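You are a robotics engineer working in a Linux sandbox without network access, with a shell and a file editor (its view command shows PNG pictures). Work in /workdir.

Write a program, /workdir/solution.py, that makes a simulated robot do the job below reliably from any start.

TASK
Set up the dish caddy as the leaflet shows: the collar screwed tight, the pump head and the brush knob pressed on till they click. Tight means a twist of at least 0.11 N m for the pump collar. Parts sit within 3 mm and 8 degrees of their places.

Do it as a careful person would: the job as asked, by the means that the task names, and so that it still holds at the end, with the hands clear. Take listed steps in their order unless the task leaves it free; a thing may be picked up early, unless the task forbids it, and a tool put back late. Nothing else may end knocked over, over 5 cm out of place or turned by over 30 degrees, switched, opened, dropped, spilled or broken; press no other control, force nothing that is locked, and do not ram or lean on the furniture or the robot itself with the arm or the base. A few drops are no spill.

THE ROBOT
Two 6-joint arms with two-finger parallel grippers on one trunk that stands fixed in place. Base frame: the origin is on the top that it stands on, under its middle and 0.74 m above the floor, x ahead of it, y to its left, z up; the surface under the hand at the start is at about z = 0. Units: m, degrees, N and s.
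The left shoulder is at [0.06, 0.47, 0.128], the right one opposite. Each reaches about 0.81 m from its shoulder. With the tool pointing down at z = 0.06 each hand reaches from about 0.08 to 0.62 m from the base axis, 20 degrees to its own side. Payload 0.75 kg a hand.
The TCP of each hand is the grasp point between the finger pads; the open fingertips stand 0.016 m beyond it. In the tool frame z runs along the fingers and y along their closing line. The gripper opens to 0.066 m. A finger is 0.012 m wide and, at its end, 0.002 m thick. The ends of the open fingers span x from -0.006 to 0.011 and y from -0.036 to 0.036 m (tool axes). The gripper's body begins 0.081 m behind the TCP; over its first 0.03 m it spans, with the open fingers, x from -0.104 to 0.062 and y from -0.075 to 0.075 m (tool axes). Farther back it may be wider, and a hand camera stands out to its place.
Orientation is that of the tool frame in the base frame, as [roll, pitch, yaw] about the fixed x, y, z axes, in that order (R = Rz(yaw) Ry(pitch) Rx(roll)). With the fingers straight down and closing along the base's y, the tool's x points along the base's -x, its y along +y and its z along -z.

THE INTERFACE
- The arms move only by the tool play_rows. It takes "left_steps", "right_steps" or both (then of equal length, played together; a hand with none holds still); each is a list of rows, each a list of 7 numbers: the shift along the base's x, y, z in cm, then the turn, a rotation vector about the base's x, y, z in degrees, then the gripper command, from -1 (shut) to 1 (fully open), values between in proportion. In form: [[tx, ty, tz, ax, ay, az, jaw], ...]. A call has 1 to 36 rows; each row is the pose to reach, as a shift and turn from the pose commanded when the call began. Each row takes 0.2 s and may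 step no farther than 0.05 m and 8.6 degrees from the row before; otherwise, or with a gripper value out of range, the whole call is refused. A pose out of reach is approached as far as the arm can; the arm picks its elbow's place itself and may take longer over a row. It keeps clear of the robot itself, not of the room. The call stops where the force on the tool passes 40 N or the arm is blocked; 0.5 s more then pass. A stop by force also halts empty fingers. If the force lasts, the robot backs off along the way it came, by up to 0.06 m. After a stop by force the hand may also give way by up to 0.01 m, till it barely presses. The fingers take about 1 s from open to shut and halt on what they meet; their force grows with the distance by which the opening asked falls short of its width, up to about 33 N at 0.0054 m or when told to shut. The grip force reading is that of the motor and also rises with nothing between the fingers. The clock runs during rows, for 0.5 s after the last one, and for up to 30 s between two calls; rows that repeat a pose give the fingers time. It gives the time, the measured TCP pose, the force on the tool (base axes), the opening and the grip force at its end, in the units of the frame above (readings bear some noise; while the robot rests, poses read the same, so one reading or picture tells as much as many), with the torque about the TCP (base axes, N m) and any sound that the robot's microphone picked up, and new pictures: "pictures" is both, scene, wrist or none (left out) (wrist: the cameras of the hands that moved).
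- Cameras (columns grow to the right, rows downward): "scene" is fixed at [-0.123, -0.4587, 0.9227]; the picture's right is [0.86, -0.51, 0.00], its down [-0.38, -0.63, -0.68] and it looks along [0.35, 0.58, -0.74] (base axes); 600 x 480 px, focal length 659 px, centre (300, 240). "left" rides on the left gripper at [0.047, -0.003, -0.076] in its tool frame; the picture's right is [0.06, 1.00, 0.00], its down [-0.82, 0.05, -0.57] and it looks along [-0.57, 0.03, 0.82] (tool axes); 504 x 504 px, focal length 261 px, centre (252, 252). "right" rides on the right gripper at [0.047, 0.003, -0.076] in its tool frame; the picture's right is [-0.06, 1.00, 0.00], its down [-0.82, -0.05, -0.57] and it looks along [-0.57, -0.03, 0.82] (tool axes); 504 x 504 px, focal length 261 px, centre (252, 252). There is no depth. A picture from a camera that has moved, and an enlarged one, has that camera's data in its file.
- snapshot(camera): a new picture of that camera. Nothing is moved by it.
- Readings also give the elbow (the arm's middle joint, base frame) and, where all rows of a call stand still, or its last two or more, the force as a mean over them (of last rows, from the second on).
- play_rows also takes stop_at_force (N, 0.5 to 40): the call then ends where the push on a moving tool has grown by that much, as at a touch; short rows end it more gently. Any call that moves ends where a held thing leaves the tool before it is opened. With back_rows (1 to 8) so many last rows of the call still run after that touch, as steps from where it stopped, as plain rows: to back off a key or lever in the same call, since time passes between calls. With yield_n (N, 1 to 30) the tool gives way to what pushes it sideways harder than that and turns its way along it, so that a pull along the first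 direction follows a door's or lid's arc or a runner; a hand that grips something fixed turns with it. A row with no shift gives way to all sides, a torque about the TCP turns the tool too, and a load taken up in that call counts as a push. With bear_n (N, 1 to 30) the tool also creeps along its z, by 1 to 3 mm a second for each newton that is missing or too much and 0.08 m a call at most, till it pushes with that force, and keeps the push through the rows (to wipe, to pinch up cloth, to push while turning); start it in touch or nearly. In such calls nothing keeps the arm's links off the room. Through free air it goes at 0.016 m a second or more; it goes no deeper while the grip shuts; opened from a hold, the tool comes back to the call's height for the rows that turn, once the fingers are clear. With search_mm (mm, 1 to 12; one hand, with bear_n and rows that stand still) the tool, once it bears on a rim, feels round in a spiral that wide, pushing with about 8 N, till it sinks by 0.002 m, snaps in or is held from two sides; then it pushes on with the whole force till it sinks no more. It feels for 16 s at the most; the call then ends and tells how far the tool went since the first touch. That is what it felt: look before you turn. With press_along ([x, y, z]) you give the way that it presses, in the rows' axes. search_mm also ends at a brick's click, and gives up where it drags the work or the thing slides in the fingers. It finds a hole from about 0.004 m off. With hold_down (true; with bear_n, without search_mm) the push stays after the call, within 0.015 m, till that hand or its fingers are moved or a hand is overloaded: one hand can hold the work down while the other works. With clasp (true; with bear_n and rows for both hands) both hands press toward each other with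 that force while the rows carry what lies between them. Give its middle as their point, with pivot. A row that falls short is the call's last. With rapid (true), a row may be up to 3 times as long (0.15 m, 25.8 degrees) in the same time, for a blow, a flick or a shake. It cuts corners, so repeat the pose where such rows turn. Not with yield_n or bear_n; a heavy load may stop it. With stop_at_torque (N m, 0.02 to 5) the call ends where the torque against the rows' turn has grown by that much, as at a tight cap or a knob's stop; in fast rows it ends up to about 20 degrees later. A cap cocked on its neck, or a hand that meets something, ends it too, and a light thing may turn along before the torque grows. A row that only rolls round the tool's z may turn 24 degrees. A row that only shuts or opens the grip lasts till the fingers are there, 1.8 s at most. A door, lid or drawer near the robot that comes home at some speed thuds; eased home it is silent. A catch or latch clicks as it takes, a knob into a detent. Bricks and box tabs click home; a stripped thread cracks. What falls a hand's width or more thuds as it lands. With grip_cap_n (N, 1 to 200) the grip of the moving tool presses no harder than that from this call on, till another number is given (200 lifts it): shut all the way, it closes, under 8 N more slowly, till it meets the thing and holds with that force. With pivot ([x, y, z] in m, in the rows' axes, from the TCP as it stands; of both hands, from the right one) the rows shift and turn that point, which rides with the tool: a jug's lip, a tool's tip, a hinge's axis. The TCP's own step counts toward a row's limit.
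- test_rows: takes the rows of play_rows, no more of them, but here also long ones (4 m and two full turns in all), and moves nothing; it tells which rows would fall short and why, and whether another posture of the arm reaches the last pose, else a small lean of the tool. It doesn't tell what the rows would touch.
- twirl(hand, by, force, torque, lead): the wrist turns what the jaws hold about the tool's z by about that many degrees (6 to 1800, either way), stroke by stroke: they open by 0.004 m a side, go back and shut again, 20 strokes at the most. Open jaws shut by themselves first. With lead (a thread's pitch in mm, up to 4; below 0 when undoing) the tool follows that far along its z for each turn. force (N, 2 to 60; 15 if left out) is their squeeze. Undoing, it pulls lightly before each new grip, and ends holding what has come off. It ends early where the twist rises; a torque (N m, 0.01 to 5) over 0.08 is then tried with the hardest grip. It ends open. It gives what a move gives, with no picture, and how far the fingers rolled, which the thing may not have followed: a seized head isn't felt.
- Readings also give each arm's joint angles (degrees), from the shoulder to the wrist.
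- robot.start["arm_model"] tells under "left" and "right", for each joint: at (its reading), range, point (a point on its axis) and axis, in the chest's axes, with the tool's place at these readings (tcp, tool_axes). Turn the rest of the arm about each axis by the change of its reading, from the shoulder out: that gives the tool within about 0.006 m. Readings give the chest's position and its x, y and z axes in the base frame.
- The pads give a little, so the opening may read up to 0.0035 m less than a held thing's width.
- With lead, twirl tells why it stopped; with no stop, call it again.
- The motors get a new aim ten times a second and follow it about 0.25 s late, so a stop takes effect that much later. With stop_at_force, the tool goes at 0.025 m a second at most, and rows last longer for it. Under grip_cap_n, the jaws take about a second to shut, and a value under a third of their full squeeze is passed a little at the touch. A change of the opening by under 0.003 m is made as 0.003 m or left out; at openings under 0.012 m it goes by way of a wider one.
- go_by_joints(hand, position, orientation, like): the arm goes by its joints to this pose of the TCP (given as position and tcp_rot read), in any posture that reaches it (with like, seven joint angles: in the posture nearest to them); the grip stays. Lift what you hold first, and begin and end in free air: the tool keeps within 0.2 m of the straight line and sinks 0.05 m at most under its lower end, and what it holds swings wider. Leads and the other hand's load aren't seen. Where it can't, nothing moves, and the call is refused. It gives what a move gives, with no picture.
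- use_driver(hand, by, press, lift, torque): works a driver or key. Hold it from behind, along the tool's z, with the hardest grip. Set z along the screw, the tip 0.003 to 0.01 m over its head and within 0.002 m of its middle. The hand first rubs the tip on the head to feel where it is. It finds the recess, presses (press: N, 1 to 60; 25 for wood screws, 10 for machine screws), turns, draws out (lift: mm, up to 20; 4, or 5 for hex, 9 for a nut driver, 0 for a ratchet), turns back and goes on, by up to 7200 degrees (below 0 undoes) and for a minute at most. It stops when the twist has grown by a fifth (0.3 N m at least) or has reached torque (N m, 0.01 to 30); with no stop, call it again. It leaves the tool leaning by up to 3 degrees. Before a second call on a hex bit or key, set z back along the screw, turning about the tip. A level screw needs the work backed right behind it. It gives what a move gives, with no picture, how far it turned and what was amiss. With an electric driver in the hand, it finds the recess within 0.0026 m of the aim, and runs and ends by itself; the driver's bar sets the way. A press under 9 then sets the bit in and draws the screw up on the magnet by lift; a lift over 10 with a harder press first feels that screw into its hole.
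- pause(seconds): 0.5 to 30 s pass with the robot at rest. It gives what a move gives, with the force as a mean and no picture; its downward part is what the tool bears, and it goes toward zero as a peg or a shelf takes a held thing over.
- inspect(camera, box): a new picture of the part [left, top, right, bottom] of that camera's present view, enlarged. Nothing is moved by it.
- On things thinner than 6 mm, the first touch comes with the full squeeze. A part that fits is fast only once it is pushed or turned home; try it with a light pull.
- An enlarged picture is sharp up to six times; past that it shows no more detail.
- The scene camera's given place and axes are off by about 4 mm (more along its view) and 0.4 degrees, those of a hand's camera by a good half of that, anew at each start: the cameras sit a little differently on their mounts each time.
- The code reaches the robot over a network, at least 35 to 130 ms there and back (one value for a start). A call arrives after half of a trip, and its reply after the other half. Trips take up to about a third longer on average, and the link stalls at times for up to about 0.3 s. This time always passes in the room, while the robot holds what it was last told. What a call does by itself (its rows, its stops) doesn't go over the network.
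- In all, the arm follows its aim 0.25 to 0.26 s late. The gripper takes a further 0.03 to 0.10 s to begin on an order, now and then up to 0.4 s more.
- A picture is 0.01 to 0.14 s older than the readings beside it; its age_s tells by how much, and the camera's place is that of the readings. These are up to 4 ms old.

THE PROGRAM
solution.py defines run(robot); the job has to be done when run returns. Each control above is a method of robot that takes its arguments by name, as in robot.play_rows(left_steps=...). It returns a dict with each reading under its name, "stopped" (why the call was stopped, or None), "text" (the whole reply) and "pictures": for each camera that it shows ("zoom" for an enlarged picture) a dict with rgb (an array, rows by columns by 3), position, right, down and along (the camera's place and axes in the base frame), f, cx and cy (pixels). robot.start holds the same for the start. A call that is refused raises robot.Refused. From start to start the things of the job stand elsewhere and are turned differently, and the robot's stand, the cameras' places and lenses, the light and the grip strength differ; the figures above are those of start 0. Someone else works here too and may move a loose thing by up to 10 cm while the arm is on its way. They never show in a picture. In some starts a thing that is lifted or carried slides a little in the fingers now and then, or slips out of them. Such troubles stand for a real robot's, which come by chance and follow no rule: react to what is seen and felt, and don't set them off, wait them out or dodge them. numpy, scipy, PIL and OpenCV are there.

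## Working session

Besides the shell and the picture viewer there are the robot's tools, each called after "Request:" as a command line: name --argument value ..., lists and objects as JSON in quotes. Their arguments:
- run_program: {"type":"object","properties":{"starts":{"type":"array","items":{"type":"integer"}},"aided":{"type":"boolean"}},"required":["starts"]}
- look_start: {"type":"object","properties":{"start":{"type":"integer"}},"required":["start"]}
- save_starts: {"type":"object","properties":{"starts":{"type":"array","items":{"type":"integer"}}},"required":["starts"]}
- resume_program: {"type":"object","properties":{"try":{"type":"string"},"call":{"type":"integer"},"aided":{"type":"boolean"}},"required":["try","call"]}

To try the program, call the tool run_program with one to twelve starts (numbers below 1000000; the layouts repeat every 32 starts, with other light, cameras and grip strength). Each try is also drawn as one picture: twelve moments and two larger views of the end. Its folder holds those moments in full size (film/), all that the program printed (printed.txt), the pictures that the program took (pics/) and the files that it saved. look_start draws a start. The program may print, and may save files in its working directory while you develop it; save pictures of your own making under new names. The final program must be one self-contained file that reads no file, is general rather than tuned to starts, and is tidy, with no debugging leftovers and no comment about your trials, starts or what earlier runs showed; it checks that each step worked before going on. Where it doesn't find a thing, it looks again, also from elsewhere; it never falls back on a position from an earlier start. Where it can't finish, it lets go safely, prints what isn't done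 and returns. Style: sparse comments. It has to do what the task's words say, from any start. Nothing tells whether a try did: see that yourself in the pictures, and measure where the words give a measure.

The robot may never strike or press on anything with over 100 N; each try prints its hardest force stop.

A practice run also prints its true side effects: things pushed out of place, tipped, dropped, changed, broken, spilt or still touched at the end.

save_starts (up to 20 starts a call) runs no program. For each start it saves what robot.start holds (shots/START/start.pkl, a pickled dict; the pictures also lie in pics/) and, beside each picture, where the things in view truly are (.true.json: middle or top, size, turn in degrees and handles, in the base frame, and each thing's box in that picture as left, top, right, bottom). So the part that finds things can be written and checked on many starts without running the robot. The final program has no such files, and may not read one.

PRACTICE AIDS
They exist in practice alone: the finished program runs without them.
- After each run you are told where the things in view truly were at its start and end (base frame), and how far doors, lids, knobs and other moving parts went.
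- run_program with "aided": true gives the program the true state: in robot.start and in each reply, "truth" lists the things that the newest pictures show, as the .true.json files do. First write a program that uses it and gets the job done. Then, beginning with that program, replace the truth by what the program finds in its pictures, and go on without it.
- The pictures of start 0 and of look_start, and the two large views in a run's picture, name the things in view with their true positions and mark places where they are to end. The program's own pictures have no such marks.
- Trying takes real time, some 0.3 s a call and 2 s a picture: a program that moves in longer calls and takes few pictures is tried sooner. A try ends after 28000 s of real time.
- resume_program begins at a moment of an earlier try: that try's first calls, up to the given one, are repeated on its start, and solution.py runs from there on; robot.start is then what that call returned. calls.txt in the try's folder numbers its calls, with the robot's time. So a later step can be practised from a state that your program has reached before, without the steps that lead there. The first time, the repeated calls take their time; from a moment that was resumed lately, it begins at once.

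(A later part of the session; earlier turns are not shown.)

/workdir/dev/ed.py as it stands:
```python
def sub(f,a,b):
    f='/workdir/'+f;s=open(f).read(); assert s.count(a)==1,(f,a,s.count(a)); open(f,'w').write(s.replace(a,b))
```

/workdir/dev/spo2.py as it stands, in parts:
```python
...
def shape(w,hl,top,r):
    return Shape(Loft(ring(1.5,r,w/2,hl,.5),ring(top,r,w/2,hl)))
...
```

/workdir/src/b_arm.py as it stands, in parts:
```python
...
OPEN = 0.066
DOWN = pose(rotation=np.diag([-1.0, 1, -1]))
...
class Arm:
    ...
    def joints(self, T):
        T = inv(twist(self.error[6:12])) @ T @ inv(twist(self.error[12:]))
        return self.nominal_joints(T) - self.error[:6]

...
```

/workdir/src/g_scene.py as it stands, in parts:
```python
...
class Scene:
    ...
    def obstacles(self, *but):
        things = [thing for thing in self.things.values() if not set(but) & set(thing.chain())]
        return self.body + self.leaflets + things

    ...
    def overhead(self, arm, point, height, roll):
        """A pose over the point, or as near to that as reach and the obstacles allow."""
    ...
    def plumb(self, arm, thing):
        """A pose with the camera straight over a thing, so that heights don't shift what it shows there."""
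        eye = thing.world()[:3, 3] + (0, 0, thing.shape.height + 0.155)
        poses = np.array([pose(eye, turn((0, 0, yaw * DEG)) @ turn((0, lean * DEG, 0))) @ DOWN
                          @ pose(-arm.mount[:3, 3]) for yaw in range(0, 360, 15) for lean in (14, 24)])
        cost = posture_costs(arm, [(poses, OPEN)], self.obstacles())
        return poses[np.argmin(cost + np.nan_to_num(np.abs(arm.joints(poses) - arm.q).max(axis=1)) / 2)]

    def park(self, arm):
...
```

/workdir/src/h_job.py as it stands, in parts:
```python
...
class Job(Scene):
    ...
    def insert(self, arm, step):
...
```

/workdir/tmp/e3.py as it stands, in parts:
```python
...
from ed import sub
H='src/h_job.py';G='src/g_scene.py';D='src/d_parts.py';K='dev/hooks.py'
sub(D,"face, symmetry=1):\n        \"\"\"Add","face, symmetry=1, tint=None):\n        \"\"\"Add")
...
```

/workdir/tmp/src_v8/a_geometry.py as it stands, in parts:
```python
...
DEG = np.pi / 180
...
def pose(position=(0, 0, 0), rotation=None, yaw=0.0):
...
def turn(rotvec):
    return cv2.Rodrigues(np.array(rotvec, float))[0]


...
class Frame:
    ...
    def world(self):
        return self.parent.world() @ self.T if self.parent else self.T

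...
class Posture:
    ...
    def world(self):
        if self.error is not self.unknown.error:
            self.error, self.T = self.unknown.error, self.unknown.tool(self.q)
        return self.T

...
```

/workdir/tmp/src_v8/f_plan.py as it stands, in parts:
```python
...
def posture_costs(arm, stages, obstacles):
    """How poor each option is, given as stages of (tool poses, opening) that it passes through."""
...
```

```bash
cd /workdir && cat > tmp/e1.py <<'EOF'
import sys; sys.path.insert(0,'dev')
from ed import sub
sub('src/g_scene.py','''        eye = thing.world()[:3, 3] + (0, 0, thing.shape.height + 0.155)
        poses = np.array([pose(eye, turn((0, 0, yaw * DEG)) @ turn((0, lean * DEG, 0))) @ DOWN
                          @ pose(-arm.mount[:3, 3]) for yaw in range(0, 360, 15) for lean in (14, 24)])
        cost = posture_costs(arm, [(poses, OPEN)], self.obstacles())
        return poses[np.argmin(cost + np.nan_to_num(np.abs(arm.joints(poses) - arm.q).max(axis=1)) / 2)]
''','''        for height in (0.155, 0.185, 0.215):
            eye = thing.world()[:3, 3] + (0, 0, thing.shape.height + height)
            poses = np.array([pose(eye, turn((0, 0, yaw * DEG)) @ turn((0, lean * DEG, 0))) @ DOWN
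                              @ pose(-arm.mount[:3, 3]) for yaw in range(0, 360, 15) for lean in (14, 24)])
            cost = posture_costs(arm, [(poses, OPEN)], self.obstacles())
            if np.isfinite(cost.min()):
                return poses[np.argmin(cost + np.nan_to_num(np.abs(arm.joints(poses) - arm.q).max(axis=1)) / 2)]
        return self.overhead(arm, thing.world()[:3, 3], 0.22, 0)
''')
EOF
python3 tmp/e1.py && python3 build.py && python3 -c "import solution" && echo ok && cat src/f_plan.py
```

```text
ok
from e_detect import *  #dev
from b_arm import *  #dev


# ---------------------------------------------------------------- planning

BODY = np.array([[[-32, -75, -105], [30, 75, -72]], [[-112, -22, -135], [-60, 22, -85]],
                 [[-60, -22, -135], [-30, 22, -98]], [[30, -12, -95], [62, 12, -70]],
                 [[-32, -32, -240], [32, 32, -100]]]) * MM
# z, least x, greatest x and thickness
FINGER = np.array([[-72, -22, 24, 26], [-45, -28, 28, 26], [-15, -16, 17, 15.5], [16.5, -3, 9.5, 2.2]]) * MM
PAD = np.array([2.0, 0, 11.5]) * MM
STRIP, CLUTTER = (-0.1, 0.6), 0.105  # beside this strip of y stand other jobs' things, up to that height


def box_distance(*beyond):
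    beyond = np.stack(beyond)
    return np.linalg.norm(np.maximum(beyond, 0), axis=0) + np.minimum(beyond.max(axis=0), 0)


def gripper_distance(points, opening):
    x, y, z = points[..., 0], np.abs(points[..., 1]), points[..., 2]
    body = [box_distance(np.maximum(a[0] - x, x - b[0]), y - b[1], np.maximum(a[2] - z, z - b[2])) for a, b in BODY]
    rear, front, thick = (np.interp(z, FINGER[:, 0], FINGER[:, k]) for k in (1, 2, 3))
    finger = box_distance(np.maximum(rear - x, x - front), np.maximum(opening / 2 - y, y - opening / 2 - thick),
                          np.maximum(FINGER[0, 0] - z, z - FINGER[-1, 0]))
    return np.min(body + [finger], axis=0)


def gripper_corners(opening):
    corners = [corner for box in BODY for corner in itertools.product(*box.T)]
    return np.array(corners + [(x, side * (opening / 2 + thick), z) for z, rear, front, thick in FINGER
                               for x in (rear, front) for side in (1, -1)])


def carry(poses, points):
    return points @ np.swapaxes(poses[:, :3, :3], 1, 2) + poses[:, None, :3, 3]


def clearance(poses, opening, obstacles, held=None, tips=1):
    """The gap around the gripper, and what it holds, at each tool pose; at the fingertips it counts tips times."""

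    def worth(points):
        return np.interp(points[..., 2], (-0.06, -0.005), (1, tips))

    corners = gripper_corners(opening)
    if held:
        corners = np.vstack([corners, apply(held.T, held.shape.skin)])
    weights, over_table = worth(corners), np.interp(corners[:, 2], (-0.06, -0.005), (2, 8))
    corners, inverses = carry(poses, corners), np.linalg.inv(poses)
    gap = np.full(len(poses), 1.0)
    for thing in obstacles:
        T = thing.world()
        if np.linalg.norm(poses[:, :2, 3] - T[:2, 3], axis=1).min() < 0.22 + thing.shape.radius:
            skin = carry(inverses, apply(T, thing.shape.skin))
            gap = np.min([gap, (thing.shape.distance(apply(inv(T), corners)) * weights).min(axis=1),
                          (gripper_distance(skin, opening) * worth(skin)).min(axis=1)], axis=0)
            if held:
                gap = np.minimum(gap, held.shape.distance(apply(inv(held.T), skin)).min(axis=1))
    body = corners[:, :8 * len(BODY)]
    outside = np.maximum(np.minimum(body[..., 1] - STRIP[0], STRIP[1] - body[..., 1]), body[..., 2] - CLUTTER)
    return np.min([gap, (corners[..., 2] * over_table).min(axis=1), outside.min(axis=1).clip(0.004)], axis=0)


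def fixture(position, *lofts):
    frame = Frame(pose(position))
    frame.shape = Shape(*lofts, step=5)
    return frame


def robot_fixtures(arms, margin):
    """The robot's own body, grown by a margin in mm."""

    def column(*rings, at=(0, 0)):
        return Loft(*(ring(z, radius + margin) for z, radius in rings), at=at)

    trunk = fixture((0, 0, 0), column((0, 50), (55, 50), (75, 23)),
                    column((60, 88), (115, 85), (160, 68), (250, 53), (400, 28), at=(-90, 0)))
    base = column((0, 88), (22, 88), *((z, 80) for z in range(25, 186, 20)))
    return [trunk] + [fixture((*arm.shoulder[:2], 0), base) for arm in arms]


def leaflet_fixture(foot, y):
    """A card that stands like a tent, with its near foot at that x."""
    return fixture((foot + 0.0965, y, 0), Loft(*(ring(z, 1, 96.5 - 0.36 * z, 220) for z in range(0, 266, 22))))


def grasp_pose(tip, yaw, lean, pad=PAD):
    """The tool in a part's frame, with the fingertips at that height on its axis."""
    height = tip + FINGER[-1, 0] - pad[2] + 4 * MM * abs(np.sin(lean))
    return pose((0, 0, height), yaw=yaw) @ pose(rotation=turn((0, -lean, 0))) @ DOWN @ pose(-pad)


def lowest(arm, T):
    points = gripper_corners(arm.opening)
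    if arm.held:
        points = np.vstack([points, apply(arm.held.T, arm.held.shape.skin)])
    return apply(T, points)[:, 2].min()


def lifted(arm, T, level):
    """Joints for this pose raised to a level, drawn in or leant where the arm is too short."""
    T = up(T, max(level - lowest(arm, T), 0))
    out = unit((T[:3, 3] - arm.shoulder) * (1, 1, 0))
    for inward, lean in sorted(itertools.product(np.arange(0, 0.2, 0.01), np.arange(0, 31, 5) * DEG),
                               key=lambda option: option[0] + 0.15 * option[1]):
        q = arm.joints(pose(T[:3, 3] - out * inward, turn(np.cross(out, (0, 0, lean))) @ T[:3, :3]))
        if arm.allows(q):
            return q
    return None


def route(arm, target, obstacles, floor):
    """Stations in joint space on the lowest clear way to the target."""
    goal, best = arm.joints(target), (-np.inf, None)
    if not arm.allows(goal):
        raise Trouble("out of reach")
    for level in np.arange(floor, 0.33, 0.02):
        rise, fall = lifted(arm, arm.tool(arm.q), level), lifted(arm, target, level)
        if rise is None or fall is None:
            continue
        shares = np.linspace(0, 1, int(arm.length(rise, fall) / 0.015) + 2)
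        poses = np.array([arm.tool(rise + (fall - rise) * share) for share in shares])
        gap = clearance(poses, arm.opening, obstacles, arm.held).min()
        if gap > best[0]:
            best = gap, (rise, fall, goal)
        if gap > 0.02:
            break
    if best[0] < 0.003:
        raise Trouble("no clear way")
    return best[1]


def posture_costs(arm, stages, obstacles):
    """How poor each option is, given as stages of (tool poses, opening) that it passes through."""
    cost = np.zeros(len(stages[0][0]))
    for poses, opening in stages:
        q = arm.joints(poses)
        room = np.nan_to_num(np.minimum(q - arm.LOW, arm.HIGH - q).min(axis=1))
        fine = (room > 2 * DEG) & np.isfinite(cost)
        gap = np.zeros(len(poses))
        if fine.any():
            gap[fine] = clearance(poses[fine], opening, obstacles, tips=6)
        worst = 3 * np.exp(-room.clip(0) / (8 * DEG)) + 6 * np.exp(-gap.clip(0) / 0.008)
        cost = np.where(gap > 0, np.maximum(cost, worst), np.inf)
    return cost + 0.15 * np.abs(np.nan_to_num(q[:, 5]))
```

```bash
cd /workdir && cat src/b_arm.py; cat dev/hooks.py
```

```text
from a_geometry import *  #dev


# --------------------------------------------------------------------- arm

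OPEN = 0.066
DOWN = pose(rotation=np.diag([-1.0, 1, -1]))


class Trouble(Exception):
    """A step went wrong in a way that a fresh attempt may mend."""


class Arm:
    """An arm's kinematics, their calibration, and moves that allow for joint friction."""

    AXES = np.eye(3)[[2, 1, 1, 2, 1, 2]]
    LINKS = np.array([[0, 0, 0], [0.06, 0, 0.3], [0, 0, 0.3], [0, 0, 0], [0, 0, 0], [0, 0, 0.2]])
    LOW = np.array([-170, -95, 22, -80, 12, -168]) * DEG
    HIGH = np.array([170, 67, 170, 80, 122, 168]) * DEG
    FRICTION = np.array([0.16, 1.0, 0.42, 0.12, 0.19, 0.17]) * DEG
    BREAKAWAY = np.array([0.06, 0.1, 0.13, 0.1, 0.08, 0.08]) * DEG
    ERROR_SPREAD = np.r_[np.full(6, 2 * DEG), spread(6, 3, 0.2, 0.2), spread(0.5, 0.7, 0.3, 0.3)]

    def __init__(self, robot, side):
        self.robot, self.side = robot, side
        self.shoulder = np.add(robot.start["arm_model"][side]["point"][1], robot.start["chest position"])
        self.error = np.zeros(18)
        self.sag = np.zeros(6)
        self.opening = OPEN
        self.held = self.mount = self.hold = None
        self.clicked = self.parked = False
        self.hand = Frame(np.eye(4))
        self.read(robot.start)
        self.aim = self.q

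    def links(self, q):
        frames = [pose(self.shoulder)]
        for axis, link, angle in zip(self.AXES, self.LINKS, q):
            R = turn(axis * angle)
            frames.append(frames[-1] @ pose(R @ link, R))
        return frames

    def nominal_joints(self, T, beyond=np.nan):
        """Joint angles for one pose or an array of poses; beyond the arm's length, the elbow gets that angle."""
        upper, bend = np.hypot(*self.LINKS[1, ::2]), np.arctan2(*self.LINKS[1, ::2])
        fore = self.LINKS[2, 2]
        x, y, z = np.moveaxis(T[..., :3, 3] - self.LINKS[5, 2] * T[..., :3, 2] - self.shoulder, -1, 0)
        cos = (x * x + y * y + z * z - upper ** 2 - fore ** 2) / (2 * upper * fore)
        elbow = np.where(np.abs(cos) < 1, np.arccos(np.clip(cos, -1, 1)), beyond)
        waist = np.arctan2(y, x)
        lift = np.arctan2(np.hypot(x, y), z) - np.arctan2(fore * np.sin(elbow), upper + fore * cos)
        angles = np.nan_to_num(np.stack([waist, lift + elbow], axis=-1))
        M = np.swapaxes(Rotation.from_euler("ZY", angles).as_matrix(), -1, -2) @ T[..., :3, :3]
        return np.stack([waist, lift - bend, elbow + bend, np.arctan2(M[..., 1, 2], M[..., 0, 2]),
                         np.arccos(np.clip(M[..., 2, 2], -1, 1)),
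                         np.arctan2(M[..., 2, 1], -M[..., 2, 0])], axis=-1)

    def tool(self, q):
        return twist(self.error[6:12]) @ self.links(q + self.error[:6])[-1] @ twist(self.error[12:])

    def joints(self, T):
        T = inv(twist(self.error[6:12])) @ T @ inv(twist(self.error[12:]))
        return self.nominal_joints(T) - self.error[:6]

    def allows(self, q):
        return np.all((q > self.LOW) & (q < self.HIGH), axis=-1)

    def sensitivity(self, q):
        """How each calibration error moves the tool, in the tool's frame."""
        frames = self.links(q + self.error[:6])
        base = inv(frames[-1])
        hinges = [(base @ frame, axis) for frame, axis in zip(frames, self.AXES)]
        hinges += [(base, axis) for axis in np.eye(3)]
        turns = np.array([np.r_[np.cross(T[:3, 3], T[:3, :3] @ a), T[:3, :3] @ a] for T, a in hinges]).T
        return np.c_[turns[:, :6], np.r_[base[:3, :3], np.zeros((3, 3))], turns[:, 6:], np.eye(6)]

    def deviation(self, mean):
        return self.error - mean

    def correct(self, step):
        self.error = self.error + step

    def read(self, reply):
        self.reply = reply
        rotation = Rotation.from_euler("xyz", reply[self.side + "_tcp_rot"], degrees=True).as_matrix()
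        self.q = self.nominal_joints(pose(reply[self.side + "_position"], rotation), beyond=0.0)
        self.width = reply[self.side + "_gripper_width"]
        self.push, self.torque = reply[self.side + "_force"][2], reply[self.side + "_torque"][2]
        self.clicked |= any(sound in str(reply.get("heard")) for sound in ("snap", "click"))
        self.hand = Frame(self.hand.T, Posture(self, self.q))
        if self.held:
            self.held.parent = self.hand

    def call(self, control, aim, **arguments):
        self.parked = False
        try:
            self.read(control(**arguments))
        except self.robot.Refused as refusal:
            raise Trouble(str(refusal)) from None
        self.aim = self.q if self.reply["stopped"] else aim
        if self.reply["stopped"]:
            raise Trouble(self.reply["stopped"])
        if any("out of reach" in key for key in self.reply):
            self.aim = self.q + self.sag
            raise Trouble("the arm falls short")

    def fold(self):
        """Leave a stretched posture by the joints, where rows might bend the elbow the wrong way."""
        like, q = list(self.reply[self.side + "_joint angles"]), self.q.copy()
        like[1:6:2] = -8, 84, 104
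        q[[1, 2, 4]] = np.array(like[1:6:2]) * DEG
        T = self.links(q)[-1]
        self.call(self.robot.go_by_joints, q, hand=self.side, position=T[:3, 3].tolist(), like=like,
                  orientation=Rotation.from_matrix(T[:3, :3]).as_euler("xyz", degrees=True).tolist())

    def play(self, aims, **options):
        """Send these joint aims as rows."""
        for first in range(0, len(aims), 36):
            start, rows = self.links(self.aim)[-1], []
            for aim in aims[first:first + 36]:
                T = self.links(aim)[-1]
                rows.append([*(T[:3, 3] - start[:3, 3]) * 100, *rotvec_of(T[:3, :3] @ start[:3, :3].T) / DEG,
                             2 * self.opening / OPEN - 1])
            self.call(self.robot.play_rows, aim, **{self.side + "_steps": np.round(rows, 4).tolist()}, **options)

    def follow(self, path, **options):
        """Lead each joint along the path by as much as its friction holds it back."""
        behind, aims = self.q, []
        for q in path:
            behind = np.clip(behind, q - self.BREAKAWAY, q + self.BREAKAWAY)
            aims.append(q + self.sag + self.FRICTION * (q - behind) / self.BREAKAWAY)
        self.play(self.spaced(aims + aims[-1:]), **options)

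    def spaced(self, aims):
        rows, last = [], self.aim
        for aim in aims:
            n = int(self.length(last, aim) / 0.04) + 1
            rows += [last + (aim - last) * (k + 1) / n for k in range(n)]
            last = aim
        return rows

    def length(self, a, b):
        step = untwist(inv(self.links(a)[-1]) @ self.links(b)[-1])
        return max(np.linalg.norm(step[:3]), 0.3 * np.linalg.norm(step[3:]), 0.3 * np.abs(a - b).max())

    def travel(self, *stations, pace=0.025):
        """Go through free air along straight lines in joint space."""
        corners = np.array([self.q, *stations])
        ends = np.cumsum([0] + [self.length(a, b) + 1e-9 for a, b in zip(corners, corners[1:])])
        along = eased(int(ends[-1] / pace + np.sqrt(ends[-1] / pace) * 2) + 1) * ends[-1]
        self.free_move([np.array([np.interp(s, ends, joint) for joint in corners.T]) for s in along])

    def free_move(self, path):
        far = self.length(self.q, path[-1]) > 0.06
        self.follow(path)
        self.sag = np.clip(self.sag + (path[-1] - self.q) * (0.7 if far else 0.3), -3 * DEG, 3 * DEG)

    def line(self, target, pace, partly=False):
        """Joints along the straight way to a pose; partly, as far as the arm reaches."""
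        start = self.hand.world()
        shift, rotation = target[:3, 3] - start[:3, 3], rotvec_of(target[:3, :3] @ start[:3, :3].T)
        size = max(np.linalg.norm(shift), 0.3 * np.linalg.norm(rotation))
        poses = [pose(start[:3, 3] + shift * t, turn(rotation * t) @ start[:3, :3])
                 for t in eased(int(1.5 * size / pace) + 2)]
        path = self.joints(np.array(poses) @ inv(self.hand.T))
        slack = np.maximum(np.maximum(self.LOW - self.q, self.q - self.HIGH), 0) + 2 * DEG
        fine = np.all((path > self.LOW - slack) & (path < self.HIGH + slack), axis=1)
        if not (partly or fine.all()):
            raise Trouble("out of reach")
        return list(path[np.minimum.accumulate(fine)]) or [self.q]

    def miss(self, target, point=(0, 0, 0)):
        """How far a point of the tool is from where the target pose would have it."""
        point = np.array(point, float)
        return apply(self.hand.world(), point) - apply(target, point)

    def move(self, target, within, point=(0, 0, 0), tries=7):
        """Go straight to a pose, and correct until the point is within that distance."""
        for _ in range(tries):
            self.free_move(self.line(target, 0.015))
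            if np.linalg.norm(self.miss(target, point) * (1, 1, 0.4)) < within:
                break

    def retreat(self, target):
        self.free_move(self.line(target, 0.015, partly=True))

    def touch_down(self):
        """Sink until something bears what the hand holds."""
        here = self.hand.world()
        for height in np.arange(here[2, 3], 0, -0.004):
            self.follow(self.line(up(here, height - here[2, 3]), 0.006, partly=True))
            if self.hand.world()[2, 3] > height + 0.005:
                break

    def grip(self, opening, **options):
        self.opening = min(opening, OPEN)
        self.play([self.aim] * 2, **options)

    def relax(self):
        """Take the lead off the joints, so that they stay put while the fingers move."""
        self.follow([self.q])

    def has_lost_hold(self):
        return self.held is not None and self.width < self.hold.width - self.hold.give - MM


def eased(n):
    return (1 - np.cos(np.arange(1, n + 1) / n * np.pi)) / 2
import pickle, time, traceback
np.set_printoptions(precision=1, suppress=True, linewidth=200)
import builtins
def print(*a):
    if isinstance(a[0], str) and (': ' in a[0] or a[0].startswith(('Stopped', 'The caddy'))): builtins.print(DEV['n'], *[str(x)[:110] for x in a])
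    with open('dev.txt', 'a') as f: builtins.print(*a, file=f)
DEV = dict(calls=[], looks=[], n=0, states={})
DEV_JOB = []
TRUE_NAME = {'stoneware caddy':'caddy','amber soap bottle':'bottle','soap pump':'pump','drip cup':'cup','pot brush':'brush','sponge basket':'basket','dry orange sponge':'sponge','pump collar':'collar','pump head':'head','brush knob':'knob','wooden pump holder':'holder'}
def dev_strip(r):
    r = dict(r)
    r['pictures'] = {k: {a: b for a, b in p.items() if a != 'rgb'} for k, p in r.get('pictures', {}).items()}
    return r
class DevRobot:
    def __init__(s, robot):
        s.r, s.start, s.Refused = robot, robot.start, robot.Refused
        DEV['calls'].append(('start', {}, dev_strip(robot.start)))
    def __getattr__(s, name):
        def call(**kw):
            if DEV_JOB: DEV['states'][DEV['n']] = dev_state(DEV_JOB[0])
            DEV['n'] += 1
            r = getattr(s.r, name)(**kw)
            DEV['calls'].append((name, kw, dev_strip(r)))
            if r.get('stopped'): print(DEV['n'], 'STOPPED', r['stopped'][:200])
            for k in r:
                if 'sound' in k or 'heard' in k: print(DEV['n'], 'SOUND', k, r[k])
            return r
        return call
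def dev_wrap(robot): return DevRobot(robot)
def dev_note(*a): print(DEV['n'], *[round(x, 1) if isinstance(x, float) else x for x in a if x is not None])
def dev_sound(arm): return None
def dev_truth(reply):
    out = {}
    for t in reply.get('truth', []):
        if t['name'] in TRUE_NAME: out[TRUE_NAME[t['name']]] = t
    return out
def dev_look(job, arm, view, marks):
    tr = dev_truth(arm.reply)
    DEV['looks'].append(dict(n=DEV['n'], side=arm.side, cam=view.camera.world(), mount=arm.mount, hand=arm.hand.world(), res=arm.hand.T, width=arm.width, held=arm.held and arm.held.name, things={n: t.world() for n, t in job.things.items()}, parts={n: pose_no(t.part) for n, t in job.things.items()}, marks={t.name: m for t, m in marks.items()}, truth=tr, q=arm.q, error=arm.error))
    o = ''
    if arm.held and arm.held.name in tr and 'caddy' in tr and job.things['caddy'] in marks and arm.held.name != 'head':
        h, c = arm.held, job.things['caddy']
        est = apply(h.world(), np.array([0, 0, tr[h.name]['size'][2] / 2])) - c.world()[:3, 3]
        o = f"held err {(est - tr[h.name]['centre'] + (*tr['caddy']['centre'][:2], 0)) / MM} tilt {tilt_of(h.world()) / DEG:.1f}/{tr[h.name]['tilt']}"
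    print(DEV['n'], 'look', ' '.join(f'{t.name}:{m:.2f}' for t, m in marks.items()), untwist(arm.hand.T) / spread(1, 1, 1, 1), o)
def dev_survey(job):
    tr = dev_truth(job.robot.start)
    print('error', job.left.error / np.r_[[DEG] * 6, spread(1, 1, 1, 1), spread(1, 1, 1, 1)], 'cpu', round(time.process_time()))
    print('leaflets', [f.T[:2, 3] / MM for f in job.leaflets])
    print(' '.join(f"{n}{(t.world()[:2, 3] - tr[n]['centre'][:2]) / MM}" for n, t in job.things.items() if n in tr))
def dev_save(job):
    DEV['states'][DEV['n']] = dev_state(job)
    print('cpu', round(time.process_time()), 'calls', DEV['n'], 'time', job.left.reply['time_s'])
    pickle.dump(DEV, open('log.pkl', 'wb'))
def dev_finish(job, arm, step):
    pass

def dev_state(job):
    def pn(t): return None if t.parent is None else getattr(t.parent, 'name', 'hand')
    arms = [dict(error=a.error, sag=a.sag, aim=a.aim, opening=a.opening, mount=a.mount, res=a.hand.T, held=a.held and a.held.name) for a in job.arms]
    return dict(arms=arms, things={n: (t.T, pn(t)) for n, t in job.things.items()}, parts={n: pose_no(t.part) for n, t in job.things.items()}, homes={n: t.home for n, t in job.things.items()}, extra=dict(done=list(job.done), turned=job.turned, mishaps=list(job.mishaps)), fix=[f.T for f in job.body + job.leaflets])
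def dev_restore(robot):
    import base64
    start, st, n = pickle.loads(base64.b64decode(RESUME))
    robot = dev_wrap(robot); now = robot.start; robot.start = {**start, **now}; DEV['n'] = n
    job = Job(robot); DEV_JOB.append(job)
    job.things = {n: Thing(pose_by_no(n, st.get('parts', {}).get(n, 0)), T) for n, (T, p) in st['things'].items()}
    for n, (T, p) in st['things'].items(): job.things[n].parent = job.things.get(p)
    for k, v in st['extra'].items(): setattr(job, k, v)
    job.leaflets = [leaflet_fixture(T[0, 3] - .0965, T[1, 3]) for T in st['fix'][3:]]
    for n, h in st.get('homes', {}).items(): job.things[n].home = h
    for a, d in zip(job.arms, st['arms']):
        a.error, a.sag, a.aim, a.opening, a.mount, a.hand.T = (d[k] for k in ('error', 'sag', 'aim', 'opening', 'mount', 'res'))
        a.held = job.things.get(d['held']); a.hold = STEP_OF.get(d['held']); a.read(robot.start)
        if a.held: a.held.grip(a.held.T, PAD)
    return job
def brief(r, names):
    tr = dev_truth(r)
    return ' '.join(f"{n}:{np.array(tr[n]['centre']) * 1e3},{tr[n]['yaw']:.0f},t{tr[n]['tilt']}" for n in names if n in tr)

def pose_no(part): return 0 if not part.better else part.poses.index(part) + (part.name == 'pump')
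def pose_by_no(n, k): return PARTS[n].poses[k - (n == 'pump')] if k else PARTS[n]

def dev_misfit(arm, step):
    tr = dev_truth(arm.reply); n = step.name
    if n not in tr or 'caddy' not in tr: return ''
    if n == 'head': return f"true {abs(wrap((tr[n]['yaw'] - tr['caddy']['yaw']) * DEG)) / (8 * DEG) * 100:.0f}"
    if n not in ('brush', 'knob', 'sponge'): return ''
    at = apply(pose(tr['caddy']['centre'], yaw=tr['caddy']['yaw'] * DEG), np.array([.068 if n == 'sponge' else .004, 0, 0]))
    return f"true {np.hypot(*(at - tr[n]['centre'])[:2]) / (3 * MM) * 100:.0f}"
```

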